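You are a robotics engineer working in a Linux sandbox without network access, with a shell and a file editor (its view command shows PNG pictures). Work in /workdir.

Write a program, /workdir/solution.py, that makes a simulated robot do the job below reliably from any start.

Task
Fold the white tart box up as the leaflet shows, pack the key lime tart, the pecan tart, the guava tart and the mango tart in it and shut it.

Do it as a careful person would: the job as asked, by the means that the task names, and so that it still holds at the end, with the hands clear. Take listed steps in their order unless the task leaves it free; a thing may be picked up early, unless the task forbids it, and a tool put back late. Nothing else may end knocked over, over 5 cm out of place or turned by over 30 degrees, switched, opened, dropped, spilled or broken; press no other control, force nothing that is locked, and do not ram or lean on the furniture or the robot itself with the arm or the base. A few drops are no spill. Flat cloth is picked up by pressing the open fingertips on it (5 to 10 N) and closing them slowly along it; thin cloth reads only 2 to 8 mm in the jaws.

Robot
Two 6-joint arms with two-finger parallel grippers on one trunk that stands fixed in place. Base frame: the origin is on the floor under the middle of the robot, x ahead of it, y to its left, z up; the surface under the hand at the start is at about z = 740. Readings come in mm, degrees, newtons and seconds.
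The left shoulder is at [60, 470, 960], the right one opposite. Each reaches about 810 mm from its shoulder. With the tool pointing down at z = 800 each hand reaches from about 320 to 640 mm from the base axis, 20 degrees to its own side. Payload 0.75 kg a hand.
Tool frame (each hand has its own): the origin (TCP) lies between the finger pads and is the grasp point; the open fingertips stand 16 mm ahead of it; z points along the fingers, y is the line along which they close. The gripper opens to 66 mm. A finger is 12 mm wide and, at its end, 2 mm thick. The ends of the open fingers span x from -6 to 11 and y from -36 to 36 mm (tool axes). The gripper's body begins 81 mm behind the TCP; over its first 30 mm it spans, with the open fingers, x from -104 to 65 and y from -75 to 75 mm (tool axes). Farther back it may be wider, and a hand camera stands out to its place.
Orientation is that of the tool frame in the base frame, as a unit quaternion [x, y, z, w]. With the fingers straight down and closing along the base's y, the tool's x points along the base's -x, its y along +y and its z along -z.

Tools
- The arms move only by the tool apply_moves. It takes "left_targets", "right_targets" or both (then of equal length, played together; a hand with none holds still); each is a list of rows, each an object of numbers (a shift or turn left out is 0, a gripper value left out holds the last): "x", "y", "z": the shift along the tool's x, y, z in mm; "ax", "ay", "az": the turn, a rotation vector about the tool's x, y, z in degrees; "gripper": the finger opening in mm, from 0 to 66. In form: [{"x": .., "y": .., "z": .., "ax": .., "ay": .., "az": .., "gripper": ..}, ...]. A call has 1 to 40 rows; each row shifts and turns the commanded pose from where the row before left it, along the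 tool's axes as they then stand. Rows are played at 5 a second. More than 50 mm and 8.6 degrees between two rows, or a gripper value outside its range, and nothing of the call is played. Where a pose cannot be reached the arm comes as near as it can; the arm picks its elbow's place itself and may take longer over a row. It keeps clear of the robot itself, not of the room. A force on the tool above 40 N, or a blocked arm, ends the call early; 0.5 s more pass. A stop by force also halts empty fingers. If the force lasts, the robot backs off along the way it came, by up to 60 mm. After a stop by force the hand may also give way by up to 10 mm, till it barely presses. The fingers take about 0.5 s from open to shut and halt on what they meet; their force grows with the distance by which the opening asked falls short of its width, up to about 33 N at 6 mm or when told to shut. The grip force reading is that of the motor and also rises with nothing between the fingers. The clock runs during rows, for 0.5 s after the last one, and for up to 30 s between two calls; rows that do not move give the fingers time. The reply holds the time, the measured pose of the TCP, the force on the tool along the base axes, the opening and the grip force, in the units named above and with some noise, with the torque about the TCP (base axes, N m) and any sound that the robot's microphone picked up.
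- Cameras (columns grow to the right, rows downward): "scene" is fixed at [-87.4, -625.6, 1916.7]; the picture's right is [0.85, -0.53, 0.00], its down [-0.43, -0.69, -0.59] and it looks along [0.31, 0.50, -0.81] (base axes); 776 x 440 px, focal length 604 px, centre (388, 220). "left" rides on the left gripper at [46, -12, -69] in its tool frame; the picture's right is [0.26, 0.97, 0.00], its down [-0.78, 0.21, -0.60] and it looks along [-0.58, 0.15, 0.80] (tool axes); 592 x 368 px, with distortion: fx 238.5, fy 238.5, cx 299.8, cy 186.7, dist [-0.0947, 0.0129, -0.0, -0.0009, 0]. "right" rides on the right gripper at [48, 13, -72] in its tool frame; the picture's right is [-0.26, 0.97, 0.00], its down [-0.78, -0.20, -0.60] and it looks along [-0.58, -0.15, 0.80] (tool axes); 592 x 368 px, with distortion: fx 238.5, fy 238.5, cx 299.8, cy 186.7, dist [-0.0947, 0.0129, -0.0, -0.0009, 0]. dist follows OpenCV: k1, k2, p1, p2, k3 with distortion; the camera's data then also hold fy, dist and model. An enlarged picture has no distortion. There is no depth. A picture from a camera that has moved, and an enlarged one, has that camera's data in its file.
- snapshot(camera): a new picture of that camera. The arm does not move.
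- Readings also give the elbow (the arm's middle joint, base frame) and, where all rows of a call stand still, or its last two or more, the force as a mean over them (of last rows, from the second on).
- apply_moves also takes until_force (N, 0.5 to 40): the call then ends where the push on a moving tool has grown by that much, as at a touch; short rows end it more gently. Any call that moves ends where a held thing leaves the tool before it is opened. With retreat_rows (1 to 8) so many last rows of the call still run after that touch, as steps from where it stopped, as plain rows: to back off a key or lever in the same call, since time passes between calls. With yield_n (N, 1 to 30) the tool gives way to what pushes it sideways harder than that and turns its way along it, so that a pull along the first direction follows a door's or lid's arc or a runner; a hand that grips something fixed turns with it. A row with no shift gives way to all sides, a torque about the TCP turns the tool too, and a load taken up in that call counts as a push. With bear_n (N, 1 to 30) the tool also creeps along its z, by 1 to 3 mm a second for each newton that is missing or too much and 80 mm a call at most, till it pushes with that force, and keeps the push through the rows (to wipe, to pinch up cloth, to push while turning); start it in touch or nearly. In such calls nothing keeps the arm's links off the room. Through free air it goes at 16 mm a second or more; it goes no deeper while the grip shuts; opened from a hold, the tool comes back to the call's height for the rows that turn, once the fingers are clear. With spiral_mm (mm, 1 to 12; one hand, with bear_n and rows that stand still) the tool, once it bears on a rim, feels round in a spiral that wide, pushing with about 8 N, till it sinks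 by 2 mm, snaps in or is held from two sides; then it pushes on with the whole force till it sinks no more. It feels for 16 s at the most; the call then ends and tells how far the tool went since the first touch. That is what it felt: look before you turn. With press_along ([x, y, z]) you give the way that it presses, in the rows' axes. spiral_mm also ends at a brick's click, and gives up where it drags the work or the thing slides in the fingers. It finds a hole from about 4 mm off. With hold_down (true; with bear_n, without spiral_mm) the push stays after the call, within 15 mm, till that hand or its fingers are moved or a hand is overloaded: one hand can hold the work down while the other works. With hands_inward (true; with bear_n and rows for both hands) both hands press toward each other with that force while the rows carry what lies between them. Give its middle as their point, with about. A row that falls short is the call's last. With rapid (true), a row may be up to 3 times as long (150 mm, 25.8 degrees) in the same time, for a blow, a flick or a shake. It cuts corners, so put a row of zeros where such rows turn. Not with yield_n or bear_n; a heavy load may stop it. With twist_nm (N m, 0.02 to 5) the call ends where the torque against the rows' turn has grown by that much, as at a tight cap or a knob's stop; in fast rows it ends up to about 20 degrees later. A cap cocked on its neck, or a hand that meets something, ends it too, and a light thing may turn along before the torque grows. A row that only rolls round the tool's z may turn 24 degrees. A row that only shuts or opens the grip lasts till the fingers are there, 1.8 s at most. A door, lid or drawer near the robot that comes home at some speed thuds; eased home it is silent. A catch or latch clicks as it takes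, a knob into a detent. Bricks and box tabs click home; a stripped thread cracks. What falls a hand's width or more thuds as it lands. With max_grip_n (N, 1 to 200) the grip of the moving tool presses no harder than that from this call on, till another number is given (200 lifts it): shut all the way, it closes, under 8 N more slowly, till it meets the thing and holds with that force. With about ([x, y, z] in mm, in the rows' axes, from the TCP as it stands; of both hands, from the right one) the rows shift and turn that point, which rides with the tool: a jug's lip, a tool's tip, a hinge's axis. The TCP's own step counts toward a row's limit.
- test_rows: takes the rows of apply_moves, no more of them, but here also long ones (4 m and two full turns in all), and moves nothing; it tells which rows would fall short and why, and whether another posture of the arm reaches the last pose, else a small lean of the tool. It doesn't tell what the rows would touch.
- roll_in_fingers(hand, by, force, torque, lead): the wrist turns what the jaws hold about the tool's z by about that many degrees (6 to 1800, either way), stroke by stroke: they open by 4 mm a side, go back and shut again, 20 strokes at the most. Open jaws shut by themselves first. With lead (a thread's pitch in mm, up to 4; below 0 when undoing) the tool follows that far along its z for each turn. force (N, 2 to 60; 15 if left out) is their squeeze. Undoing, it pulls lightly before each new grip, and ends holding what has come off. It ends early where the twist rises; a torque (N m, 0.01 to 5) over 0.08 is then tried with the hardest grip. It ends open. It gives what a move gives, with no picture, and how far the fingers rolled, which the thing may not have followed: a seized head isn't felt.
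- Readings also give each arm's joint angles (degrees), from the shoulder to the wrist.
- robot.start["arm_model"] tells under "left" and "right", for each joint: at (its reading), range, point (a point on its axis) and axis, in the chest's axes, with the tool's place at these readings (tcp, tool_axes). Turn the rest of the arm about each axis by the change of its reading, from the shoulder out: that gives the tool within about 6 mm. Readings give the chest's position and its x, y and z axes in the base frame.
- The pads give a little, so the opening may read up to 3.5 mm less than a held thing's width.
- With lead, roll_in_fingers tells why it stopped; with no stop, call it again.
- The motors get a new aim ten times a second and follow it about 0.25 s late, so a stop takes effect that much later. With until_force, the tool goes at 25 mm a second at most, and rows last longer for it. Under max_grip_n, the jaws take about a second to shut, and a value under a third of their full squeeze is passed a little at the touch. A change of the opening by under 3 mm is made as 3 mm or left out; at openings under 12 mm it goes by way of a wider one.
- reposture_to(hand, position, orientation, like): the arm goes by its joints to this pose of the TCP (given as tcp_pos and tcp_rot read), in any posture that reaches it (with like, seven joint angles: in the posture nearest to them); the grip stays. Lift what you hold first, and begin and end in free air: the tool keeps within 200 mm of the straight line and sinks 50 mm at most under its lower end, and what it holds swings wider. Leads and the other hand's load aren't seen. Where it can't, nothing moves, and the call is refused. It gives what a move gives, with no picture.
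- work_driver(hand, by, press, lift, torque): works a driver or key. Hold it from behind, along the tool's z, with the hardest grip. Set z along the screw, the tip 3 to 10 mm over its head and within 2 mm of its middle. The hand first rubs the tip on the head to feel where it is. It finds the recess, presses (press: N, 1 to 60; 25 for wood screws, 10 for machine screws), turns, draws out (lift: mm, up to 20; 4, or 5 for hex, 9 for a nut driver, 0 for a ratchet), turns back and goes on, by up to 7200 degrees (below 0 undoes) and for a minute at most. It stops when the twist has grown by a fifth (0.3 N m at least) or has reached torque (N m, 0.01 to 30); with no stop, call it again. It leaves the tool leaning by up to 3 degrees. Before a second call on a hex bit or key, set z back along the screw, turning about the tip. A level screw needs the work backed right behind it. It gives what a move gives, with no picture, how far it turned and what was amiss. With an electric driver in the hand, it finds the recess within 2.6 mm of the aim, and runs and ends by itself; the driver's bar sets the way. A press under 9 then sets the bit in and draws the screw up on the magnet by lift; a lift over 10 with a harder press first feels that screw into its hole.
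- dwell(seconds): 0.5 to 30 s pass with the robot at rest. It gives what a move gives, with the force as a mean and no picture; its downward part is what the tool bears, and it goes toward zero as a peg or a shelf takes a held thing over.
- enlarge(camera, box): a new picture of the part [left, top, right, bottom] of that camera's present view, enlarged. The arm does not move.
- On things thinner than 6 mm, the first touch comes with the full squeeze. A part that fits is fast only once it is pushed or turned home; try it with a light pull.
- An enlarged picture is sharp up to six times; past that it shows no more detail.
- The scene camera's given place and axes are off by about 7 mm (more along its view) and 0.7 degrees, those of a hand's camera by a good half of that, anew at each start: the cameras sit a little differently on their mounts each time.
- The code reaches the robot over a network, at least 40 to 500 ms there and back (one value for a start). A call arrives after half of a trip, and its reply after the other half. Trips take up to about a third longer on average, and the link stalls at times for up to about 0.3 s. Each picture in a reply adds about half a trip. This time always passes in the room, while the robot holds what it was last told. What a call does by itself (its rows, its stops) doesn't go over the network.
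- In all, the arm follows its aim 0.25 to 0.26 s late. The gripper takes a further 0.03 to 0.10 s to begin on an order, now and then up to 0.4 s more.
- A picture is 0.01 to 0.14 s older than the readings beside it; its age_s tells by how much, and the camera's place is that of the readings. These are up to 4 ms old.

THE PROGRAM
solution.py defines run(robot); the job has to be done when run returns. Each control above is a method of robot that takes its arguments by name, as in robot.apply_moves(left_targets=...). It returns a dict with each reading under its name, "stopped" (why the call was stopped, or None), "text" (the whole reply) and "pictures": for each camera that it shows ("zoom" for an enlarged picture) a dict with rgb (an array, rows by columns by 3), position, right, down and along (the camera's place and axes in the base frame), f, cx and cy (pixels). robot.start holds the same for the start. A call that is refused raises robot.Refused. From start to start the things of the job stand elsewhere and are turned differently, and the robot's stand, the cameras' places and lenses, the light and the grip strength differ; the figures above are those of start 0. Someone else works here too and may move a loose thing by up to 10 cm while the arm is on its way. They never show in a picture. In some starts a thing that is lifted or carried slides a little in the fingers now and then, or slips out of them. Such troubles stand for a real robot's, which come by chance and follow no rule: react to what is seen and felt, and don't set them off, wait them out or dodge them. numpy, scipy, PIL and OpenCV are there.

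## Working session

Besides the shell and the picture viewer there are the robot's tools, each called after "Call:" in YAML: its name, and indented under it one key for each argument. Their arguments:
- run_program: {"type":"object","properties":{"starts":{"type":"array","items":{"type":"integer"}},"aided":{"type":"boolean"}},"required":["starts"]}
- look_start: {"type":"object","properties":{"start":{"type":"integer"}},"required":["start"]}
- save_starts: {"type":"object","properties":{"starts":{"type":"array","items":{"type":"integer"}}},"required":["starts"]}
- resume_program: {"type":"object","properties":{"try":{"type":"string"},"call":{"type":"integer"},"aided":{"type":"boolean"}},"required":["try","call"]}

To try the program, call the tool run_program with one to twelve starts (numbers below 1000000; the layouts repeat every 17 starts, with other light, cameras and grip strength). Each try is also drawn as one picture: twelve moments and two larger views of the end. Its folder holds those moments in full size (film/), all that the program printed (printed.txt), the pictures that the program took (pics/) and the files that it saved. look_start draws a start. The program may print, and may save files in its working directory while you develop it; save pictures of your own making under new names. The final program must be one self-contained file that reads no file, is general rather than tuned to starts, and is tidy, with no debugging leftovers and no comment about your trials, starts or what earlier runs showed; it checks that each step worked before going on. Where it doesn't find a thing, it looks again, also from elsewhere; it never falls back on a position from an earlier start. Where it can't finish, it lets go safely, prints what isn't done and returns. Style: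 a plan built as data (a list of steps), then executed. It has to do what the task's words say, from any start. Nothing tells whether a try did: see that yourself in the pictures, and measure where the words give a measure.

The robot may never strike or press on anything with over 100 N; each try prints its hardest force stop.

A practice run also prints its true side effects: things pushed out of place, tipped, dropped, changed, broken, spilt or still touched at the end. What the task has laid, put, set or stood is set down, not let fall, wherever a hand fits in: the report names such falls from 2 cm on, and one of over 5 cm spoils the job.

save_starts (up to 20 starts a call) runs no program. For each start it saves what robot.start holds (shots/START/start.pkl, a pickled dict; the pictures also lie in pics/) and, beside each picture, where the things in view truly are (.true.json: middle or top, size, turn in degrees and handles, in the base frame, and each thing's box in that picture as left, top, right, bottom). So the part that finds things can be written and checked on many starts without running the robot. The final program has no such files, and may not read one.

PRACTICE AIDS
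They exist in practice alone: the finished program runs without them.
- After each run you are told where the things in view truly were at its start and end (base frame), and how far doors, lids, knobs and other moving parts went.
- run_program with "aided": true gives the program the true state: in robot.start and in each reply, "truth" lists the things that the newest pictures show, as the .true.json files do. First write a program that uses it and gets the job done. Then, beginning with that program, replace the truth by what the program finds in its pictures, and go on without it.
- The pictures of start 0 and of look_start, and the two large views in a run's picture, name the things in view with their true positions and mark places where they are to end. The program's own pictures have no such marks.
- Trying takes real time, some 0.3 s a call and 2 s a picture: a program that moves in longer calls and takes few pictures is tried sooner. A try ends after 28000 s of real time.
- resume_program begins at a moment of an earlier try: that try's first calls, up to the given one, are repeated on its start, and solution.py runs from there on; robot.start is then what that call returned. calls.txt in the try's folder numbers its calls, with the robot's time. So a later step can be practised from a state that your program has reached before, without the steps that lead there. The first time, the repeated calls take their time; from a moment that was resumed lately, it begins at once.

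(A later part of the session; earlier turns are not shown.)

```bash
cd /workdir && wc -l src/* dev/*.py && cat dev/mk.sh && cat dev/wrap.py && cat dev/mock.py
```

```text
   417 src/a_kin.py
   439 src/b_vision.py
   344 src/c_scripts.py
   296 src/d_work.py
   402 src/e_plan.py
    36 dev/cal.py
    30 dev/cal2.py
    39 dev/cal3.py
    36 dev/cal4.py
    23 dev/chk.py
   169 dev/core.py
   108 dev/devrig.py
    23 dev/env.py
     4 dev/exp.py
    18 dev/fing.py
    25 dev/fitj.py
    30 dev/fitj2.py
    25 dev/fitk.py
    30 dev/hand.py
    93 dev/lib0.py
     8 dev/log.py
    82 dev/mock.py
    10 dev/mont.py
    16 dev/plot.py
    26 dev/rect.py
   426 dev/steps.py
   110 dev/vision.py
   138 dev/wrap.py
  3403 total
#!/bin/bash
# usage: mk.sh "python lines appended"   (no argument: the clean solution)
cd /workdir
if [ $# -eq 0 ]; then cat src/*.py > solution.py; else (cat src/*.py dev/wrap.py; echo "$1") > solution.py; fi
python3 -m py_compile solution.py && python3 -c "import runpy; runpy.run_path('solution.py')" && echo built


# ================================================================ development wrapper (not part of the solution)
import os, pickle, glob, time, json, traceback
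np.set_printoptions(precision=1, suppress=True, linewidth=190)
CFG = dict(stop=None, resume=None, help=False, patch=None)
class D: T = {}; n = 0; t = 0; states = {}; log = None; views = []; step = ''; job = None; k = 0
def short(k): return k if isinstance(k, str) else k[0] + ''.join('+' if v > 0 else '-' for v in k[1:])
def fmt(st): return ' '.join(f'{short(k)}={v:.1f}' for k, v in st.items() if isinstance(v, (int, float, np.floating)) and v)
TRUE = {'front': 'front wall', 'rim': 'wall top', 'inner': 'inner wall', 'back': 'back wall', 'lid': 'lid', 'flap': 'lid flap'}
for s_, n_ in ((1, 'right'), (-1, 'left')):
    TRUE.update({('side', s_): n_ + ' side', ('ear', s_, 1): n_ + ' back ear', ('ear', s_, -1): n_ + ' front ear', ('wing', s_): n_ + ' lid wing'})
def log(*a):
    print(f'#{D.n} t={D.t:.0f}', *a, file=D.log, flush=True)
def take(r):
    D.t = r.get('time') or D.t
    for t in r.get('truth') or []: D.T[t['name'].replace('white tart box ', '')] = dict(t, n=D.n)
def true_box(age=3):
    T = {k: t for k, t in D.T.items() if t['n'] >= D.n - age}
    st = {k: T[n]['now'] for k, n in TRUE.items() if n in T and 'now' in T[n]}
    t = T.get('inside') or T.get('white tart box')
    if t: p = t.get('top') or t['centre']; st.update(x=p[0], y=p[1], yaw=t['yaw'])
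    N = {k: v for k, v in {'front wall': (0, -83.2), 'right side': (91.4, -1.7), 'left side': (-91.4, -1.7), 'back wall': (0, 79.8)}.items() if k in T}
    if len(N) >= 2:
        A = np.array(list(N.values())); P = np.array([T[k]['pivot'][:2] for k in N]); a, b = A - A.mean(0), P - P.mean(0)
        yaw = np.degrees(np.arctan2((a[:, 0] * b[:, 1] - a[:, 1] * b[:, 0]).sum(), (a * b).sum())); o = P.mean(0) - rot(Z, yaw)[:2, :2] @ A.mean(0)
        st.update(x=o[0], y=o[1], yaw=yaw)
    return st
def errs(st):
    t = true_box()
    return 'err ' + ' '.join(f'{short(k)}={wrap(st[k] - v):+.1f}' for k, v in t.items() if k in POSE or abs(st[k] - v) > 2.5) if t else ''
_call = Rig.call
def call(self, name, **kw):
    try: r = _call(self, name, **kw)
    except Trouble as e: log('REFUSED', name, e); raise
    D.n += 1; take(r)
    if name == 'apply_moves':
        extra = [l for l in r['text'].split('\n') if l and not l.startswith(('left_', 'right_', 'time', 'chest', 'left joints', 'right joints', 'stops so'))]
        if extra: log('TEXT', extra)
    return r
Rig.call = call
_go = Rig.go
def go(self, aims, *a, **kw):
    _go(self, aims, *a, **kw)
    if not D.job.box: return
    R, o = placed(D.job.box); out = ''
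    for h in aims:
        arm = self.arms[h]; p = arm.tip(arm.q_read)[0]; out += f' {h[0].upper()} {(p - o) @ R} e={(p - arm.tip()[0]) @ R} w={arm.width}'
    t = true_box(0)
    log('   go' + out, '|', ' '.join(f'{short(k)}={v:.0f}' for k, v in t.items() if k in POSE or abs(v - D.job.box[k]) > 4))
Rig.go = go
_view = Rig.view
def view(self, camera, *a):
    v = _view(self, camera, *a); j = D.job
    pickle.dump(dict(rgb=v.rgb.astype(np.uint8), v={k: x for k, x in v.__dict__.items() if k not in ('rgb', 'maps')}, box=j.box, tin=j.tin, leaflet=j.leaflet, true=true_box(0), step=D.step,
                     T={k: t for k, t in D.T.items() if t['n'] == D.n}), open(f'view{D.n:04d}.pkl', 'wb'))
    return v
Rig.view = view
_fit_box = Job.fit_box
def fit_box(self, views, spread, creases):
    t = time.process_time(); f = _fit_box(self, views, spread, creases)
    log(f'  fit({spread}) {f.share:.2f}/{f.count}', fmt({k: f.state[k] for k in (*POSE, *creases)}), [f'{n}/{s:.2f}' for n, s in (support(f, BOX.beyond(c)) for c in creases)], errs(f.state), f'{time.process_time() - t:.1f}s')
    return f
Job.fit_box = fit_box
_look = Job.look
def look(self, *a):
    try: f = _look(self, *a)
    except Trouble:
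        if not CFG['help']: raise
        f = None
    t = true_box()
    if CFG['help'] and t:
        bad = {k: v for k, v in t.items() if abs(wrap(self.box[k] - v)) > (5 if k in POSE else 7) or f is None}
        if bad: log('HELP', fmt(bad)); self.box = {**self.box, **bad}
    return f
Job.look = look
_refine = refine
def refine(thing, views, state, doubts, *a):
    f = _refine(thing, views, state, doubts, *a)
    if thing is not TART and (thing is not BOX or len(views) == 1):
        name = 'box' if thing is BOX else 'tin' if thing is TIN else 'leaflet'; t = D.T.get('small baking tin')
        log(f'  refine {name} {views[0].side} {f.share:.2f}/{f.count}', pose_of(f.state), 'moved', pose_of(f.state) - pose_of(state), errs(f.state) if thing is BOX else (t['centre'][:2], t['yaw']) if thing is TIN and t else '')
    return f
_find_tarts = find_tarts
def find_tarts(*a):
    ts = _find_tarts(*a); T = {k: t for k, t in D.T.items() if k.endswith(' tart')}
    def near(t):
        if not T: return ''
        k = min(T, key=lambda k: np.linalg.norm(spot(t) - T[k]['centre'][:2])); return f"{'' if k == str(t['flavour']) + ' tart' else 'IS ' + k}{spot(t) - T[k]['centre'][:2]}"
    log('  tarts', [f"{t['flavour']} {t['seen']:.2f} {near(t)}" for t in ts]); return ts
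_calibrate = calibrate
def calibrate(arms, sightings):
    m = _calibrate(arms, sightings); log(f'  calibrate miss', (m * 10).round().astype(int), errs(sightings[-1][0])); return m
_carry, _drag = Job.carry, Job.drag
def carry(self, goal, st): log('CARRY', pose_of(self.box), '->', goal); _carry(self, goal, st)
def drag(self, goal): log('DRAG', pose_of(self.box), '->', goal); _drag(self, goal)
Job.carry, Job.drag = carry, drag
def keep():
    j = D.job
    sight = [(st, [(dict(m.view.__dict__, maps={}, rgb=None, open=None), *m[1:]) for m in ms]) for st, ms in j.sightings]
    D.states[D.n] = pickle.dumps((D.k, D.step, {h: a.__dict__ for h, a in j.arms.items()}, {k: v for k, v in j.__dict__.items() if k not in ('robot', 'arms', 'sightings', 'troubled')}, sight, D.T, getattr(D, 'far', 0)))
    pickle.dump(D.states, open('states.pkl', 'wb'))
_attempt = attempt
def attempt(job, step):
    log(f'STEP {D.k} {step.name}'); D.step = step.name; keep()
    try: ok = _attempt(job, step)
    except Trouble as e: log('RAISED', e); raise
    log('  ->', 'ok' if ok else 'FAILED', job.troubled or '')
    if 'calibrate' in step.name: [log('  errors', h, a.errors) for h, a in job.arms.items()]
    return ok
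def restore(job, name, n):
    st = pickle.load(open(glob.glob(f'/workdir/runs/{name}*/states.pkl')[0], 'rb')); D.states = {k: v for k, v in st.items() if k <= n}
    D.k, _, arms, fields, sight, D.T, D.far = pickle.loads(st[n]); D.n = n; job.__dict__.update(fields)
    for h in SIDES: job.arms[h] = Arm.__new__(Arm); job.arms[h].__dict__.update(arms[h])
    def mk(d): v = View.__new__(View); v.__dict__.update(d); return v
    job.sightings = [(s, [Match(mk(m[0]), *m[1:]) for m in ms]) for s, ms in sight]
def run(robot):
    D.log = open('log.txt', 'w')
    if isinstance(CFG['resume'], list):
        def off(name, n, stop):
            arms = pickle.loads(pickle.load(open(glob.glob(f'/workdir/runs/{name}*/states.pkl')[0], 'rb'))[n])[2]
            return sum(np.linalg.norm(arms[h]['p_read'] - robot.start[h + '_tcp_pos']) for h in SIDES)
        best = min(CFG['resume'], key=lambda c: off(*c)); CFG.update(resume=best[:2], stop=best[2]); log('RESUME', best, off(*best))
    if CFG['resume']:
        job = Job.__new__(Job); job.robot, job.arms, job.troubled, job.clicks = robot, {}, None, 0; restore(job, *CFG['resume'])
    else: job = Job(robot)
    D.job = job; take(robot.start); t0 = time.time()
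    try:
        if CFG['patch']: return CFG['patch'](job)
        while True:
            if D.k == len(SURVEY): D.far = 1 if abs(wrap(job.box['yaw'])) < 90 else -1
            steps = SURVEY + plan(getattr(D, 'far', 1))
            if D.k >= min(len(steps), CFG['stop'] or 99) or not execute(job, steps[D.k:D.k + 1]): break
            D.k += 1
    except Exception:
        traceback.print_exc(file=D.log); print(traceback.format_exc()[-400:])
    finally:
        keep(); log('END', D.k); print(f'ended at step {D.k}, call {D.n}, {D.t:.0f}s, real {time.time() - t0:.0f}s, cpu {time.process_time():.0f}s')
# offline run of the planner with ideal perception: python3 dev/mock.py layout...
exec(open('/workdir/dev/env.py').read())
import traceback
L=pickle.load(open('/workdir/dev/layouts.pkl','rb')); V='-v' in sys.argv
class Mock:
    class Refused(Exception): pass
    def __init__(s,k): s.start=pickle.load(open(f'/workdir/shots/{k}/start.pkl','rb')); s.t=0
    def apply_moves(s,**kw):
        for h in SIDES:
            for r in kw.get(h+'_targets',[]):
                assert np.linalg.norm([r[k] for k in 'xyz'])<=50 and np.linalg.norm([r[k] for k in('ax','ay','az')])<=8.6
                if 'gripper' in r: J.arms[h].width=43 if kw.get('max_grip_n')==3.5 else r['gripper']
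        J.clicks+=kw.get('max_grip_n')==10; s.t+=0.2*len(kw.get('left_targets') or kw['right_targets'])+0.9
        return dict(stopped=None,text='heard: click' if kw.get('max_grip_n')==10 else '')
    def dwell(s,seconds): s.t+=seconds; return {}
def learn(s): s.q_read=s.q
Arm.learn=learn
_rows=Arm.rows
def rows(s,path):
    out=_rows(s,path)
    if S['free']:
        return out
    o=J.other(s.side); things=[PLATE]+(leaflet_solids(J.leaflet) if J.leaflet else [])
    for r,st in out[::3]+out[-1:]:
        own=s.solids(st[0],r.get('gripper'))
        for n,g in (('fixed',gap(own,things)),('arms',gap(own,o.solids()) if not S['both'] else 99),('turn',spare_turn(st[0]))):
            if g<S['min'].get(n,(99,))[0]: S['min'][n]=(round(g),S['step'])
    return out
Arm.rows=rows
_go=Rig.go
def go(s,aims,*a,**k): S['both']=len(aims)>1; _go(s,aims,*a,**k)
Rig.go=go
def look(s,creases=()):
    eyes=ON_LID if 20<s.box['back']<70 else ON_BASE; o=placed(s.box)[1]
    for side,(eye,t) in eyes.items():
        s.vantage(side,o+eye,o+t); d=np.linalg.norm(s.arms[side].camera(s.arms[side].q)[0]-o-eye)
        if d>5 and V: print('    vantage off',side,round(d))
    s.robot.t+=2
Job.look=look; Job.glance=lambda s,side:None; Rig.view=lambda s,*a:None
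_drag=Job.drag; _carry=Job.carry
def drag(s,goal):
    _drag(s,goal); d=goal-spot(s.box); s.box=posed(spot(s.box)+unit(d)*min(np.linalg.norm(d),110)*0.8,s.box); S['moves'].append('d')
    if V: print('    drag',pose_of(s.box))
def carry(s,goal,st):
    _carry(s,goal,st); S['moves'].append('c')
    if V: print('    carry',goal)
Job.drag,Job.carry=drag,carry
_route=Job.route
def route(s,room,goal):
    m,p=_route(s,room,goal)
    if V and len(p)>8: print('    route',round(m),np.array(p)[::2].round().astype(int).tolist())
    return m,p
Job.route=route
def find_leaflet(j): j.leaflet=L[K]['leaflet']
def find_blank(j): j.box={**dict.fromkeys(BOX.names[1:],0.),**L[K]['box']}
def calibrate_arms(j,n=5):
    ms=[]
    for side,arm in j.arms.items():
        j.retire(j.other(side).side)
        for q in varied_poses(j,side,n):
            j.travel(side,Aim(*arm.tip(q),66)); v=View.__new__(View); v.side,v.q=side,q; ms.append(Match(v,0,0,0,0))
            if '-c' in sys.argv: print('    cal',side,q.round(),(arm.camera(q)[0]-placed(j.box)[1]).round())
    j.sightings.append((j.box,ms))
def measure_leaflet(j):
    R,origin=placed(j.leaflet); [j.view_from('left',(300,origin[1]+y,1000),origin+R@(40,y,80)) for y in (-90,90)]
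def find_tin(j):
    next(over_tin(j)); j.tin=j.tin or dict(L[K]['tin']); j.tin_home=j.tin_home or j.tin
def refine(thing,views,state,*a): return Fit(state,1,99,[])
def find_tarts(view,around,spread):
    R,o=placed(J.tin); return [dict(posed((*(o+R@(x,y,0))[:2],0)),flavour=n) for (n,_),(x,y) in zip(TARTS,((-41,-41),(41,-41),(41,41),(-41,41)))]
def packed(j,place): return True
def is_shut(j): j.box.update(back=90,lid=90,flap=90); return True
SURVEY=[s._replace(act=globals().get(s.act.__name__,s.act)) for s in SURVEY]
_attempt=attempt
def attempt(j,step):
    S['step']=step.name
    if V: print(step.name,round(j.robot.t))
    return _attempt(j,step)
for K in [int(a) for a in sys.argv[1:] if a[0]!='-']:
    S=dict(min={},free='-f' in sys.argv,moves=[],step=''); t=time.time(); J=Job(Mock(K))
    ok=execute(J,SURVEY) and execute(J,plan(1 if abs(wrap(J.box['yaw']))<90 else -1))
    print(K,ok,round(J.robot.t),'s sim',round(time.time()-t),'s cpu',''.join(S['moves']),S['min'],flush=True)
```

```bash
cd /workdir && cat src/e_plan.py
```

```text
# ---------------------------------------------------------------- finding things and calibrating

MIDDLE_OF_TABLE = {'x': 400., 'y': 200., 'yaw': 0.}


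def first_sight(job, thing, around, spread, turns, target):
    """Looks for a thing in the scene picture, then through the hand cameras."""
    for camera, eye in (('scene', None), ('left', (330, 250, 1160)), ('right', (330, -100, 1140)), ('left', (330, 60, 1140))):
        view = job.view(camera) if eye is None else job.view_from(camera, eye, target)
        state = search(thing, [view], around, spread, 12, turns)
        fit = refine(thing, [view], state, {'x': 10, 'y': 10, 'yaw': 4}, (3, 0.5) if eye is None else (8, 3), (12, 8, 5, 3, 2))
        if fit.share > 0.55 and fit.count > 50:
            return fit.state
    raise Trouble('not to be seen')


def find_leaflet(job):
    job.leaflet = first_sight(job, LEAFLET, {**MIDDLE_OF_TABLE, 'x': 620.}, (180, 360), range(-45, 46, 3), (650, 200, 860))


def find_blank(job):
    flat = dict.fromkeys(BOX.names[1:], 0.)
    job.box = first_sight(job, BOX, {**MIDDLE_OF_TABLE, **flat}, (190, 330), range(0, 360, 4), (400, 200, TABLE))


def varied_poses(job, side, count):
    """Poses that show a camera much of the blank's outline, as unlike each other and the earlier ones as they can be."""
    arm, things, (R, origin) = job.arms[side], job.obstacles(side), placed(job.box)
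    outline = BOX.points[BOX.cut] @ R.T + origin
    outline = outline[outline[:, 0] > TABLE_EDGE[1]]

    def in_view(q):
        eye, axes = arm.camera(q)
        local = (outline - eye) @ axes
        inside = np.all(np.abs(local[:, :2]) < local[:, 2:] * (1.2, 0.72), axis=1)
        return np.sum(inside & ~arm.solids(q, 66)[0].blocks(eye, outline - eye))
    aims = [gaze(arm, target + far * np.r_[np.multiply(cs(bearing), cs(tilt)[1]), cs(tilt)[0]], target, azimuth)
            for target in origin + np.outer((-40, 70, 170), R[:, 1])
            for far, tilt in ((190, 12), (200, 35), (260, 25), (250, 50), (380, 50))
            for bearing in range(0, 360, 45) for azimuth in range(0, 360, 45)]
    poses = np.array([q for q in arm.easy_poses(aims) if abs(q[3]) < 100 and abs(q[5]) < 150])
    near = np.array([np.linalg.norm(arm.camera(q)[0] - origin - 70 * R[:, 1]) for q in poses])
    taken, chosen = job.poses_tried[side], []
    while len(chosen) < count and len(poses):
        unlike = [np.linalg.norm((poses - q) * (2, 2, 2, 1, 1, 0.5), axis=1) for q in taken + chosen]
        k = np.argmax(np.min(unlike, 0) / near ** 1.5 if unlike else -np.linalg.norm(poses - UNWOUND, axis=1))
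        if in_view(poses[k]) > 70 and gap(arm.solids(poses[k], 66), things) > (40 if job.sightings else 55):
            chosen.append(poses[k])
        poses, near = np.delete(poses, k, 0), np.delete(near, k)
    taken += chosen
    return sorted(chosen, key=lambda q: q[5])


def calibrate_arms(job, count=5):
    """Each camera sees the flat blank from several poses; the arms' errors are then what makes all views agree."""
    state, views, matches = dict(job.box), [], {}

    def include(view):
        view.p, view.R = job.arms[view.side].camera(view.q)
        match = match_blank(view, state)
        if match:
            matches[view] = match

    def agree():
        return calibrate(job.arms, job.sightings + [(state, list(matches.values()))])
    for side, arm in job.arms.items():
        job.retire(job.other(side).side)
        for q in varied_poses(job, side, count):
            with contextlib.suppress(Unreachable):
                job.travel(side, Aim(*arm.tip(q), 66))
                views.append(job.view(side, leaflet_solids(job.leaflet)))
                include(views[-1])
                if views[-1] in matches:
                    agree()
                    job.box = dict(state)
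    for view in views:
        include(view)
    while all(sum(view.side == side for view in matches) > count / 2 for side in SIDES):
        misses = agree()
        if misses.max() < 1.6:
            job.box = dict(state)
            job.sightings.append((state, list(matches.values())))
            return
        del matches[list(matches)[misses[-len(matches):].argmax()]]
    job.sightings = []
    for arm in job.arms.values():
        arm.errors = np.zeros_like(arm.errors)
    find_blank(job)
    raise Trouble('the views of the blank disagree')


def measure_leaflet(job):
    R, origin = placed(job.leaflet)
    views = [job.view_from('left', (300, origin[1] + y, 1000), origin + R @ (40, y, 80)) for y in (-90, 90)]
    fit = refine(LEAFLET, views, search(LEAFLET, views, job.leaflet, (60, 60), 5, range(-8, 9, 2)), {'x': 8, 'y': 8, 'yaw': 3})
    if fit.share < 0.4:
        find_leaflet(job)
        raise Trouble('the leaflet is not where it seemed to be')
    job.leaflet = fit.state


def over_tin(job):
    """Views of the tin from above: where it was last seen, then all over the right of the table."""
    job.retire('left')
    places = [(job.tin['x'], job.tin['y'], 230, 130)] if job.tin else []
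    for x, y, high, spread in places + [(420, -200, 340, 260), (420, -40, 300, 240), (420, -380, 300, 240)]:
        yield job.view_from('right', (x - 30, y - 50, TABLE + high), (x, y, TABLE)), {'x': x, 'y': y}, (spread, spread)


def find_tin(job):
    for view, around, spread in itertools.chain(over_tin(job), over_tin(job)):
        yaw = job.tin['yaw'] if job.tin else 0
        state = search(TIN, [view], {**around, 'yaw': yaw}, spread, 6, range(-45, 45, 3))
        fit = refine(TIN, [view], state, {'x': 6, 'y': 6, 'yaw': 3})
        if fit.share > 0.6 and fit.count > 35:
            job.tin = {**fit.state, 'yaw': yaw + wrap(fit.state['yaw'] - yaw, 90)}
            job.tin_home = job.tin_home or job.tin
            return
    raise Trouble('the tin is not to be seen')


# ---------------------------------------------------------------- the tin and the tarts

TIN_LINE = -105.  # the front of the blank and the hand that lifts it need the table up to here


def slide_tin(job, goal):
    """The right hand pinches the tin's rim, between two tarts, and slides it to a goal."""
    arm = job.arms['right']
    for _ in range(3):
        R, origin = placed(job.tin)
        out = min((X, Y, -X, -Y), key=lambda v: (R @ v + placed(goal)[0] @ v)[1])
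        closing = max((out, -out), key=lambda v: (R @ v)[1])

        def at(state, height, push=0):
            return carried(touch(84 * out + height * Z, leaning(0, 0, closing), grip=26, push=-push * Z), *placed(state))
        job.travel('right', at(job.tin, 75))
        fit = refine(TIN, [job.view('right')], job.tin, {'x': 6, 'y': 6, 'yaw': 3})
        if fit.share > 0.5 and np.linalg.norm(spot(fit.state) - spot(job.tin)) < 6:
            job.settle('right', at(fit.state, 28))
            job.go({'right': [at(fit.state, 4), at(fit.state, 4, 1.5)]}, step=6)
            job.stay('right', 6, 0, squeeze=25)
            way = [posed(pose) for pose in np.linspace(pose_of(fit.state), pose_of(goal), 8)]
            job.go({'right': [at(state, 4)._replace(grip=0) for state in way]}, step=10, spin=3, carrying=True)
            job.tin = dict(goal)
            job.stay('right', 3, 22)
            job.go({'right': [at(goal, 70)]}, free=True)
        find_tin(job)
        if np.linalg.norm(spot(job.tin) - spot(goal)) < 14 and abs(job.tin['yaw'] - goal['yaw']) < 10:
            return
    raise Trouble('the tin did not follow')


def clear_tin(job):
    find_tin(job)
    if tin_solids(job.tin)[0].points()[:, 1].max() > TIN_LINE + 10:
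        slide_tin(job, {'x': job.tin['x'], 'y': TIN_LINE - 95, 'yaw': job.tin['yaw'] - wrap(job.tin['yaw'], 90)})


def return_tin(job):
    """Slides the tin back to where it stood, if it was moved, after pushing the box out of its way."""
    find_tin(job)
    home = job.tin_home
    if np.linalg.norm(spot(job.tin) - spot(home)) < 20 and abs(job.tin['yaw'] - home['yaw']) < 15:
        return
    for _ in range(3):
        R = placed(job.box)[0]
        far = next(far for far in range(0, 400, 10) if gap(BOX.solids(posed(spot(job.box) + far * R[:2, 1], job.box)), tin_solids(home)) > 12)
        if not far:
            return slide_tin(job, home)
        job.play(push_box(far + 5))
        job.box = posed(spot(job.box) + (far + 5) * R[:2, 1], job.box)
        job.look()
    raise Trouble('the box is in the way')


def in_place(job, tart):
    R, origin = placed(job.box)
    return any(np.linalg.norm((placed(tart)[1] - origin) @ R - np.r_[place, 0]) < 16 for _, place in TARTS)


def find_tart(job, name):
    """The tart of a flavour. All four go in, so if none seems to have that flavour, another that is left will do."""
    left = []
    for view, around, spread in over_tin(job):
        left += [tart for tart in find_tarts(view, around, spread) if not in_place(job, tart)]
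        for tart in left:
            if tart['flavour'] == name:
                return tart
    if not left:
        raise Trouble(f'the {name} tart is not to be seen')
    return left[0]


def tart_grip(point, height, grip=None):
    """In the box's axes: the hold on a tart whose foot is at a height over a point."""
    return touch(np.add(point, (0, 0, height + 17)), leaning(0, 14, -X), (2, 0, -10), grip)


def lay_tart(place):
    """The way of a tart over the front wall and down to its place."""
    point = np.r_[place, CARD]
    before = np.array([place[0], -125, CARD])
    return [tart_grip(before, 30), tart_grip(before, 66), tart_grip(point, 66), tart_grip(point, 28), tart_grip(point, 0)]


def packing(box):
    return [move('right', [aim._replace(grip=58) for _, place in TARTS for aim in lay_tart(place)])]


def pack(job, name, place):
    job.position(packing, PACKING)
    tart, (R, origin) = find_tart(job, name), placed(job.box)

    def at(height, grip=None):
        return carried(tart_grip((0, 0, 4), height, grip), R, placed(tart)[1])
    for _ in range(3):
        job.travel('right', at(70, 66))
        near = [t for t in find_tarts(job.view('right'), tart, (24, 24)) if t['flavour'] in (name, tart['flavour'])]
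        if near:
            tart = near[0]
            break
        tart = find_tart(job, name)
    job.settle('right', at(26))
    job.settle('right', at(0), step=10)
    job.stay('right', 6, 0, squeeze=3.5)
    if not 36 < job.arms['right'].width < 52:
        raise Trouble(f'no hold on the {name} tart')
    way = [carried(aim, R, origin) for aim in lay_tart(place)]
    job.held = [at(35), at(0)]
    job.go({'right': [at(35), *way[:2]]}, step=20, free=True, carrying=True)
    job.held = [way[1], way[0], *job.held]
    if job.wary:
        job.glance('right')
    job.go({'right': way[2:3]}, step=20, free=True, carrying=True)
    job.held = way[3:]
    job.settle('right', way[3], carrying=True)
    job.go({'right': way[4:]}, step=8)
    job.held = None
    job.stay('right', 4, 58)
    job.go({'right': [Aim(way[4].tip - 85 * way[4].R[:, 2], way[4].R)]}, step=15)


def packed(job, place):
    R, origin = placed(job.box)
    goal = origin + R @ np.r_[place, 0]
    for eye in ((0, -45, 230), (-place[0], -70, 260)):
        view = job.view_from('right', origin + R @ eye, goal)
        if any(in_place(job, tart) for tart in find_tarts(view, posed(goal[:2]), (12, 12))):
            return True
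    return False


# ---------------------------------------------------------------- the plan

Step = namedtuple('Step', 'name act check', defaults=(None,))

# Places of the box (x, y, yaw) where both arms work with ease.
FAR_SIDE, NEAR_SIDE, EARS, FRONT, PACKING = (342, 127, 0), (402, 95, -3), (372, 138, -3), (345, 125, -2), (348, 18, -8)
TARTS = [('key lime', (-34, 30)), ('pecan', (34, 30)), ('guava', (-34, -30)), ('mango', (34, -30))]


def fold(name, build, usual, wanted, also=lambda box: {}, loose=()):
    """A step that plays a script.

    wanted: for some creases, the least, the likely and the greatest angle afterwards.
    also: what else the script changes. loose: creases that are measured first, for they may have swung."""
    def act(job):
        job.position(build, usual)
        if loose:
            job.look(also=loose)
        job.play(build(job.box))
        job.box.update({crease: likely for crease, (_, likely, _) in wanted.items()})
        job.box.update(also(job.box))

    def check(job):
        seen = job.look(wanted, [crease for crease in also(job.box) if crease[0] == 'ear'])
        return seen and all(least <= job.box[crease] <= most for crease, (least, _, most) in wanted.items())
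    return Step(name, act, check)


def turn_round(job):
    if abs(wrap(job.box['yaw'])) > 90:
        job.carry(np.array(FAR_SIDE, float), [s for s in (1, -1) if job.box['side', s] > 70])


def right_way_round(job):
    if abs(wrap(job.box['yaw'])) > 90 or job.troubled:
        job.look()
    return abs(wrap(job.box['yaw'])) < 90


def side_step(s, usual):
    return fold('raise a side', lambda box: raise_side(box, s), usual, {('side', s): (87, 91, 104)},
                lambda box: {('ear', s, end): -35 for end in (1, -1)})


def ear_step(s, end):
    return fold('fold an ear in', lambda box: fold_ear(box, s, end), EARS, {('ear', s, end): (78, 88, 108)}, loose=[('ear', s, end)])


def rolled(box):
    return posed(spot(box) - LATCH_PULL * placed(box)[0][:2, 1], {'rim': 82, 'inner': 98})


def click_in(job):
    if job.clicks < 2:
        job.position(click_tabs, PACKING)
        job.play(click_tabs(job.box))
        job.look()


def shut(job):
    job.position(shut_lid, PACKING)
    job.play(shut_lid(job.box))


def is_shut(job):
    return job.look(['lid']) and job.box['back'] + job.box['lid'] > 174


SURVEY = [Step('find the leaflet', find_leaflet),
          Step('find the blank', find_blank),
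          Step('calibrate the arms', calibrate_arms),
          Step('measure the leaflet', measure_leaflet),
          Step('move the tin out of the way', clear_tin)]


def plan(far):
    """far: the side of the blank that lies away from the robot. If that is its left, the blank has to be turned round."""
    square = (80, 90, 100)
    return [
        Step('put the blank within reach', lambda job: job.position(lambda box: raise_side(box, far), FAR_SIDE)),
        Step('calibrate the arms there', calibrate_arms),
        side_step(far, FAR_SIDE),
        Step('turn the lid to the left', turn_round, right_way_round),
        side_step(-far, NEAR_SIDE if far > 0 else FAR_SIDE),
        *[ear_step(s, end) for s in (-1, 1) for end in (1, -1)],
        fold('raise the front wall', raise_front, FRONT, {'front': (35, 50, 80)}),
        fold('roll the inner wall over', roll_front, FRONT, {'front': square}, rolled),
        Step('click the tabs in', click_in, lambda job: job.clicks >= 2),
        fold('press the front wall home', lambda box: press_rim(-78, (8, 14, 18)), PACKING, {'front': square}, lambda box: {'rim': 90, 'inner': 90}),
        fold('raise the back wall', raise_back, PACKING, {'back': (30, 41, 70), 'lid': (-5, 8, 30)}),
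        *[fold('fold a wing in', functools.partial(twist_wing, s=s), PACKING, {('wing', s): (42, 60, 110)}) for s in (1, -1)],
        *[fold('crease a wing', functools.partial(crease_wing, s=s), PACKING, {('wing', s): (86, 94, 125)}) for s in (1, -1)],
        fold('fold the flap in', bend_flap, PACKING, {'flap': (42, 54, 80)}),
        *[Step(f'pack the {name} tart', functools.partial(pack, name=name, place=place), functools.partial(packed, place=place))
          for name, place in TARTS],
        Step('shut the lid', shut, is_shut)]


TIDYING = [Step('put the tin back', return_tin),
           Step('take the hands away', lambda job: [job.retire(side) for side in SIDES])]


def attempt(job, step):
    """Does a step once and says whether it worked."""
    job.troubled = None
    if job.lost:
        job.look()
    try:
        step.act(job)
    except Trouble as trouble:
        print(f'{step.name}: {trouble}')
        job.troubled = trouble
        job.let_go()
        if isinstance(trouble, Moved):
            before, job.wary = spot(job.box), False
            job.look()
            job.wary = np.linalg.norm(spot(job.box) - before) > 6
            return False
    return step.check(job) if step.check else not job.troubled


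def achieve(job, step):
    job.wary = True
    for _ in range(5):
        try:
            if attempt(job, step):
                return True
        except Trouble as trouble:
            print(f'{step.name}: {trouble}')
            job.let_go()
    return False


def execute(job, steps):
    """Does steps in their order until one fails; returns the names of those that are not done."""
    return [step.name for step in itertools.dropwhile(functools.partial(achieve, job), steps)]


def run(robot):
    job = Job(robot)
    left = execute(job, SURVEY)
    if left:
        left.append('fold, pack and shut the box')
    else:
        left = execute(job, plan(1 if abs(wrap(job.box['yaw'])) < 90 else -1))
    left += [step.name for step in TIDYING if not achieve(job, step)]
    print('Not done: ' + '; '.join(left) if left else 'The box is folded, packed and shut.')
```

```bash
cd /workdir && cat src/a_kin.py
```

```text
"""Folds the tart box, packs the four tarts in it and shuts it.

The hand cameras fit a hinged model of the card to its edges; the flat blank also serves to calibrate both arms.
The job is the list PLAN at the end. Each step builds a script of moves in the box's own axes, has the box put where
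that script fits, plays it and is checked by camera. Units: mm, degrees, newtons.
"""
import contextlib
import copy
import functools
import itertools
import re
from collections import namedtuple

import cv2
import numpy as np
from scipy.spatial.transform import Rotation

SIDES = ('left', 'right')
X, Y, Z = np.eye(3)
TABLE = 740.
TIP = 16.


class Trouble(Exception):
    """A step didn't go as planned."""


class Unreachable(Trouble):
    pass


class Slipped(Trouble):
    pass


class Moved(Trouble):
    pass


# ---------------------------------------------------------------- geometry

def unit(v):
    v = np.asarray(v, float)
    return v / np.linalg.norm(v)


def cs(degrees):
    return np.cos(np.radians(degrees)), np.sin(np.radians(degrees))


def wrap(degrees, period=360):
    return (degrees + period / 2) % period - period / 2


def rot(axis, degrees):
    (x, y, z), (c, s) = unit(axis), cs(degrees)
    d = 1 - c
    return np.array([[c + d * x * x, d * x * y - s * z, d * x * z + s * y],
                     [d * x * y + s * z, c + d * y * y, d * y * z - s * x],
                     [d * x * z - s * y, d * y * z + s * x, c + d * z * z]])


def rotvec(R):
    return np.degrees(Rotation.from_matrix(R).as_rotvec())


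def turn(v):
    return cv2.Rodrigues(np.radians(np.asarray(v, float)))[0]


def frame(z, y):
    z = unit(z)
    y = unit(np.asarray(y, float) - z * (z @ y))
    return np.column_stack([np.cross(y, z), y, z])


def leaning(lean_x, lean_y, closing):
    """A tool whose fingers point so many degrees from straight down toward x and y."""
    lean = np.hypot(lean_x, lean_y)
    c, s = cs(lean)
    return frame(np.r_[np.array([lean_x, lean_y]) * s / max(lean, 1e-9), -c], closing)


def placed(state):
    """Turn and origin of a thing that lies on the table at state's x, y and yaw."""
    return rot(Z, state['yaw']), np.array([state['x'], state['y'], TABLE])


def spot(state):
    return np.array([state['x'], state['y']])


@functools.lru_cache(maxsize=None)
def edge_points(boxes):
    """Points along the edges of some boxes."""
    out = []
    for low, high in np.frombuffer(boxes).reshape(-1, 2, 3):
        for k in range(3):
            axes = [(a, b) for a, b in zip(low, high)]
            axes[k] = np.linspace(low[k], high[k], int((high[k] - low[k]) / 20) + 2)
            out += itertools.product(*axes)
    return np.unique(out, axis=0)


class Solid(namedtuple('Solid', 'R origin boxes')):
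    """Boxes, each a low and a high corner, in axes of their own."""

    def points(self):
        return edge_points(self.boxes.tobytes()) @ self.R.T + self.origin

    def distance(self, points):
        local = (points - self.origin) @ self.R
        d = np.abs(local[:, None] - self.boxes.mean(1)) - (self.boxes[:, 1] - self.boxes[:, 0]) / 2
        return (np.linalg.norm(np.maximum(d, 0), axis=2) + np.minimum(d.max(2), 0)).min()

    def blocks(self, eye, rays):
        start, rays = (eye - self.origin) @ self.R, rays @ self.R
        ends = (self.boxes - start)[None] / np.where(rays == 0, 1e-9, rays)[:, None, None]
        enter, leave = ends.min(2).max(2), ends.max(2).min(2)
        return ((enter < leave) & (enter > 0)).any(1)


def solid(R, origin, *boxes):
    return Solid(R, np.asarray(origin, float), np.array(boxes, float))


def gap(some, others):
    """The least distance between two groups of solids."""
    points = [np.concatenate([s.points() for s in group]) for group in (others, some)]
    return min(s.distance(p) for group, p in zip((some, others), points) for s in group)


# ---------------------------------------------------------------- the arms

SHOULDER = np.array([60., -470, 960])
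UPPER, FORE, WRIST = np.array([60., 0, 300]), 300., 199.8
LIMITS = np.array([[-175, 175], [-104, 70], [2, 178], [-175, 175], [-105, 126], [-175, 175]], float)
UNWOUND = np.array([0, 0, 90, 0, 60, 0.])
REACH = 596.
STRAIGHT = np.array([[0, 0, 1.], [0, 1, 0], [-1, 0, 0]])
MIRROR = np.diag([1., -1, 1])
PLATE = solid(np.eye(3), (0, 0, 0), ((-240, -640, 833), (163, 640, 890)))
SAG = np.array([0, -0.125, -0.05, 0, 0, 0])
FRICTION = np.array([0.16, 1.05, 0.38, 0.13, 0.14, 0.17])
STIFFNESS = np.array([130, 190, 280, 60, 130, 30.])


def links(side, q):
    """Tool pose, joint axes and points on them; the left arm is the mirror image of the right."""
    R1 = rot(Z, q[0])
    elbow = SHOULDER + R1 @ rot(Y, q[1]) @ UPPER
    R3 = R1 @ rot(Y, q[1] + q[2] - 90)
    wrist = elbow + R3[:, 0] * FORE
    R4 = R3 @ rot(X, q[3])
    R6 = R4 @ rot(Y, q[4]) @ rot(X, q[5])
    p, R = wrist + R6[:, 0] * WRIST, R6 @ STRAIGHT
    axes = np.array([Z, R1[:, 1], R1[:, 1], R3[:, 0], R4[:, 1], R6[:, 0]])
    points = np.array([SHOULDER, SHOULDER, elbow, wrist, wrist, wrist])
    if side == 'left':
        return MIRROR @ p, MIRROR @ R @ MIRROR, -axes @ MIRROR, points @ MIRROR
    return p, R, axes, points


def forward(side, q):
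    return links(side, q)[:2]


def inverse(side, p, R, near):
    if side == 'left':
        p, R = MIRROR @ p, MIRROR @ R @ MIRROR
    R6 = R @ STRAIGHT.T
    w = p - R6[:, 0] * WRIST - SHOULDER
    d, upper = np.linalg.norm(w), np.linalg.norm(UPPER)
    if not 100 < d < upper + FORE - 0.5:
        raise Unreachable(f'the {side} hand cannot reach that far')
    rise = np.degrees(np.arcsin(w[2] / d))
    a = np.degrees(np.arccos((upper ** 2 + d * d - FORE ** 2) / (2 * upper * d)))
    b = np.degrees(np.arccos((FORE ** 2 + d * d - upper ** 2) / (2 * FORE * d)))
    q1 = np.degrees(np.arctan2(w[1], w[0]))
    q2 = 90 - rise - a - np.degrees(np.arctan2(UPPER[0], UPPER[2]))
    M = (rot(Z, q1) @ rot(Y, b - rise)).T @ R6
    wrist = np.degrees([np.arctan2(M[1, 0], -M[2, 0]), np.arccos(np.clip(M[0, 0], -1, 1)), np.arctan2(M[0, 1], M[0, 2])])
    q = np.r_[q1, q2, b - rise + 90 - q2, wrist]
    both = [near + wrap(v - near) for v in (q, q + [0, 0, 0, 180, -2 * q[4], 180])]
    return min(both, key=lambda v: np.abs(v - near).sum())


def spare_turn(q):
    """How far the joints are from their limits, and the wrist from straight."""
    return min((q - LIMITS[:, 0]).min(), (LIMITS[:, 1] - q).min(), q[4])


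def hand_solid(side, tip, R, width):
    s, w = (-1 if side == 'left' else 1), round(width / 2)
    boxes = [((-36, -50, -112), (36, 50, -81)), ((-20, -75, -112), (20, 75, -81)), ((-104, -25, -130), (-30, 25, -85)),
             ((36, 13 * s - 14, -88), (65, 13 * s + 14, -58)), ((-38, -32, -230), (32, 32, -112))]
    for z0, z1, x0, x1, thick in ((6, 16, -5, 10, 6), (-10, 6, -8, 13, 13), (-30, -10, -12, 16, 21), (-81, -30, -20, 22, 38)):
        boxes += [((x0, w, z0), (x1, w + thick, z1)), ((x0, -w - thick, z0), (x1, -w, z1))]
    return solid(R, tip - TIP * R[:, 2], *boxes)


Aim = namedtuple('Aim', 'tip R grip push', defaults=(None, np.zeros(3)))


class Arm:
    """One arm. It tracks its commanded pose and leads it ahead of the wanted one against weight, friction and load."""

    def __init__(self, side, start):
        self.side = side
        self.shoulder = MIRROR @ SHOULDER if side == 'left' else SHOULDER
        self.errors = np.zeros(17)  # joint offsets, shift of the arm, shift and turn of the camera on its mount, tilt of the arm
        self.read(start)
        camera = start['pictures'][side]
        self.mount = self.R_read.T @ (camera['position'] - self.p_read), self.R_read.T @ camera_axes(camera)
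        self.q, self.push = self.q_read, np.zeros(3)
        self.way, self.friction = np.array([0, 0.35, 0, 0, 0, 0]), FRICTION.copy()
        self.doubt = np.array([np.diag([f * f, f * f / 9]) for f in FRICTION])
        self.command = forward(side, self.q + self.lead(self.q, self.way, self.push))

    def read(self, reply):
        s = self.side
        self.p_read, self.R_read = np.array(reply[s + '_tcp_pos'], float), Rotation.from_quat(reply[s + '_tcp_rot']).as_matrix()
        self.q_read = self.finer(np.array(reply[s + '_joint angles'], float)[[0, 1, 3, 4, 5, 6]], self.p_read, self.R_read)
        self.width = reply[s + '_width']

    def finer(self, q, p, R):
        """The joint angles that go with a pose, which is read more finely than they are."""
        try:
            fine = inverse(self.side, p, R, q)
        except Unreachable:
            return q
        return fine if np.abs(fine - q).max() < 1 else q

    def seat(self, errors):
        """The turn and shift that take the arm from where it is said to be mounted to where it is."""
        tilt = turn((errors[15], errors[16], 0))
        return tilt, self.shoulder + errors[6:9] - tilt @ self.shoulder

    def tip(self, q=None, errors=None):
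        e = self.errors if errors is None else errors
        (p, R), (tilt, shift) = forward(self.side, (self.q if q is None else q) + e[:6]), self.seat(e)
        return tilt @ (p + TIP * R[:, 2]) + shift, tilt @ R

    def camera(self, q, errors=None):
        e = self.errors if errors is None else errors
        (tip, R), (place, axes) = self.tip(q, e), self.mount
        return tip + R @ (place + axes @ e[9:12] - TIP * Z), R @ turn(e[12:15]) @ axes

    def solve(self, aim, near=UNWOUND):
        offsets, (tilt, shift) = self.errors[:6], self.seat(self.errors)
        return inverse(self.side, (aim.tip - TIP * aim.R[:, 2] - shift) @ tilt, tilt.T @ aim.R, near + offsets) - offsets

    def joints(self, aim, near=UNWOUND):
        q = self.solve(aim, near)
        if np.any(q < LIMITS[:, 0] + 2) or np.any(q > LIMITS[:, 1] - 2):
            raise Unreachable(f'a joint of the {self.side} arm would pass its limit')
        return q

    def spare_reach(self, aim):
        far = np.linalg.norm(aim.tip - (TIP + WRIST) * aim.R[:, 2] - self.shoulder - self.errors[6:9])
        return min(REACH - far, far - 150)

    def easy_poses(self, aims):
        """The joint angles of those aims that the arm takes with some way to spare."""
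        poses = [self.solve(aim) for aim in aims if self.spare_reach(aim) > 10]
        return [q for q in poses if spare_turn(q) > 10]

    def solids(self, q=None, width=None):
        q = self.q if q is None else q
        elbow, wrist = links(self.side, q)[3][2:4]
        forearm = solid(frame(wrist - elbow, np.cross(Z, wrist - elbow)), elbow, ((-32, -32, -30), (32, 32, FORE + 30)))
        return [hand_solid(self.side, *self.tip(q), self.width if width is None else width), forearm]

    def lead(self, q, way, push):
        p, R, axes, points = links(self.side, q)
        weight = np.zeros(6)
        for last, mass, centre in ((2, 0.8, points[1:3].mean(0)), (4, 0.9, points[2:4].mean(0)), (6, 1., points[3] + R[:, 2] * 80)):
            weight[:last] += (axes * np.cross(centre - points, -Z * mass * 9.81e-3)).sum(1)[:last]
        friction = self.friction + [0, 0.07 * (weight[1] - 7.3), 0, 0, 0, 0]
        load = np.cross(axes, p + TIP * R[:, 2] - points) @ push / 1000
        return SAG * weight + friction * way + np.degrees(load / STIFFNESS)

    def path(self, aims, step, spin):
        """Fills in one aim a row."""
        (tip, R), push, out = self.tip(), self.push, []
        for aim in aims:
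            shift, v, more = aim.tip - tip, rotvec(R.T @ aim.R), aim.push - push
            n = max(1, int(np.ceil(max(np.linalg.norm(shift) / step, np.linalg.norm(v) / spin, np.linalg.norm(more) / 4) - 1e-6)))
            out += [Aim(tip + shift * k / n, R @ turn(v * k / n), aim.grip, push + more * k / n) for k in range(1, n + 1)]
            tip, R, push = aim.tip, aim.R, aim.push
        return out

    def rows(self, path):
        """The rows of a path, each with the state that it leaves the arm in."""
        q, way, (p, R), out = self.q, self.way, self.command, []
        for aim in path:
            new = self.joints(aim, q)
            q, way = new, np.clip(way + (new - q) / 0.06, -1, 1)
            p1, R1 = forward(self.side, q + self.lead(q, way, aim.push))
            row = dict(zip(('x', 'y', 'z', 'ax', 'ay', 'az'), map(float, np.r_[R.T @ (p1 - p), rotvec(R.T @ R1)])))
            if aim.grip is not None:
                row['gripper'] = float(aim.grip)
            p, R = p1, R1
            out.append((row, (q, way, aim.push, (p, R))))
        return out

    def learn(self):
        """After a move through free air, shares each joint's miss between its command and its friction (a Kalman step)."""
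        H = np.column_stack([np.ones(6), -self.way])
        self.doubt[:, 0, 0] += (0.15 * FRICTION) ** 2
        spread = np.einsum('jab,jb->ja', self.doubt, H)
        gain = spread * ((np.abs(self.way) > 0.99) / ((spread * H).sum(1) + (0.1 * FRICTION + 0.04) ** 2))[:, None]
        self.doubt -= gain[:, :, None] * spread[:, None]
        change = gain * np.clip(self.q_read - self.q, -1.5, 1.5)[:, None]
        self.friction = np.clip(self.friction + change[:, 1], 0.3 * FRICTION, 2 * FRICTION)
        self.command = forward(self.side, inverse(self.side, *self.command, self.q) + change[:, 0])

    def reset(self):
        """A stop makes the measured pose the commanded one, and the arm then hangs a little below that."""
        self.push = np.zeros(3)
        self.command = forward(self.side, self.q_read + self.lead(self.q_read, np.zeros(6), self.push))
        self.doubt[:, 0, 0] += (0.3 * FRICTION) ** 2


class Rig:
    """Both arms and their cameras."""

    def __init__(self, robot):
        self.robot = robot
        self.arms = {side: Arm(side, robot.start) for side in SIDES}
        self.clicks = 0

    def call(self, name, **arguments):
        try:
            reply = getattr(self.robot, name)(**arguments)
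        except self.robot.Refused as refusal:
            raise Trouble(f'refused: {refusal}')
        if 'left_tcp_pos' in reply:
            for arm in self.arms.values():
                arm.read(reply)
        self.clicks += ' '.join(re.findall(r'heard:.*', reply.get('text') or '')).count('click')
        return reply

    def go(self, aims, step=25., spin=5., free=False, carrying=False, squeeze=None):
        """Plays a list of aims for one hand or for each of both. Fingers that lose touch count only when carrying."""
        options = {} if squeeze is None else {'max_grip_n': squeeze}
        for slower in 0.7 ** np.arange(6):
            paths = {side: self.arms[side].path(some, step * slower, spin * slower) for side, some in aims.items()}
            count = max(map(len, paths.values()))
            paths = {side: path + path[-1:] * (count - len(path)) for side, path in paths.items()}
            rows = {side: self.arms[side].rows(path) for side, path in paths.items()}
            sizes = np.array([list(row.values())[:6] for some in rows.values() for row, _ in some]).reshape(-1, 2, 3)
            if np.all(np.linalg.norm(sizes, axis=2) < (49, 8.4)):
                break
        played = 0
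        while played < count:
            targets = {side + '_targets': [row for row, _ in some[played:played + 40]] for side, some in rows.items()}
            reply = self.call('apply_moves', **targets, **options)
            short = re.findall(r'(left|right) hand out of reach(.*)', reply['text'])
            last_row = re.search(r'row (\d+)', reply['stopped'] or ' '.join(line for _, line in short))
            played = min(played + (max(int(last_row.group(1)), 1) if last_row else 40), count)
            for side, some in rows.items():
                arm = self.arms[side]
                arm.q, arm.way, arm.push, arm.command = some[played - 1][1]
            if reply['stopped']:
                return self.after_stop(reply['stopped'], {side: path[played - 1:] for side, path in paths.items()}, free, carrying)
            for side, line in short:
                self.fell_short(side, line)
        if free and not short:
            for side in aims:
                self.arms[side].learn()

    def fell_short(self, side, report):
        """A hand that falls only a little short of a row may go on."""
        if any(float(mm) > 11 or float(degrees) > 5 for mm, degrees in re.findall(r'short by ([\d.]+) mm and ([\d.]+)', report)):
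            arm = self.arms[side]
            arm.reset()
            arm.q = arm.q_read
            raise Unreachable(f'the {side} hand fell short')

    def after_stop(self, why, rest, free, carrying):
        pressing = {side: [Aim(*arm.tip(), push=arm.push)] for side, arm in self.arms.items() if side not in rest and arm.push.any()}
        for arm in self.arms.values():
            arm.reset()
        lost_touch = 'left the tool' in why
        if lost_touch and not carrying:
            if pressing:
                self.go(pressing)
            return self.go(rest, 45, 8, free)
        for arm in self.arms.values():
            arm.q = arm.q_read
        raise (Slipped if lost_touch else Trouble)(why)

    def stay(self, side, rows, grip=None, **options):
        arm = self.arms[side]
        self.go({side: [Aim(*arm.tip(), grip, arm.push)] * rows}, **options)

    def settle(self, side, aim, **options):
        """Goes to an aim through free air and makes up for what the arm falls short of it."""
        arm = self.arms[side]
        self.go({side: [aim]}, free=True, **options)
        for _ in range(2):
            if np.linalg.norm(arm.tip(arm.q_read)[0] - aim.tip) > 1.2:
                arm.q = arm.q_read
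                self.go({side: [aim] * 2}, free=True, **options)

    def other(self, side):
        return self.arms[SIDES[side == 'left']]

    def view(self, camera, in_the_way=()):
        picture, in_the_way = self.call('snapshot', camera=camera)['pictures'][camera], [PLATE, *in_the_way]
        if camera not in SIDES:
            return View(picture, (np.array(picture['position']), camera_axes(picture)), in_the_way)
        arm, other = self.arms[camera], self.other(camera)
        R = camera_axes(picture) @ arm.mount[1].T
        q = arm.finer(arm.q_read, picture['position'] - R @ arm.mount[0], R)
        return View(picture, arm.camera(q), in_the_way + arm.solids(q)[:1] + other.solids(other.q_read), camera, q)
```

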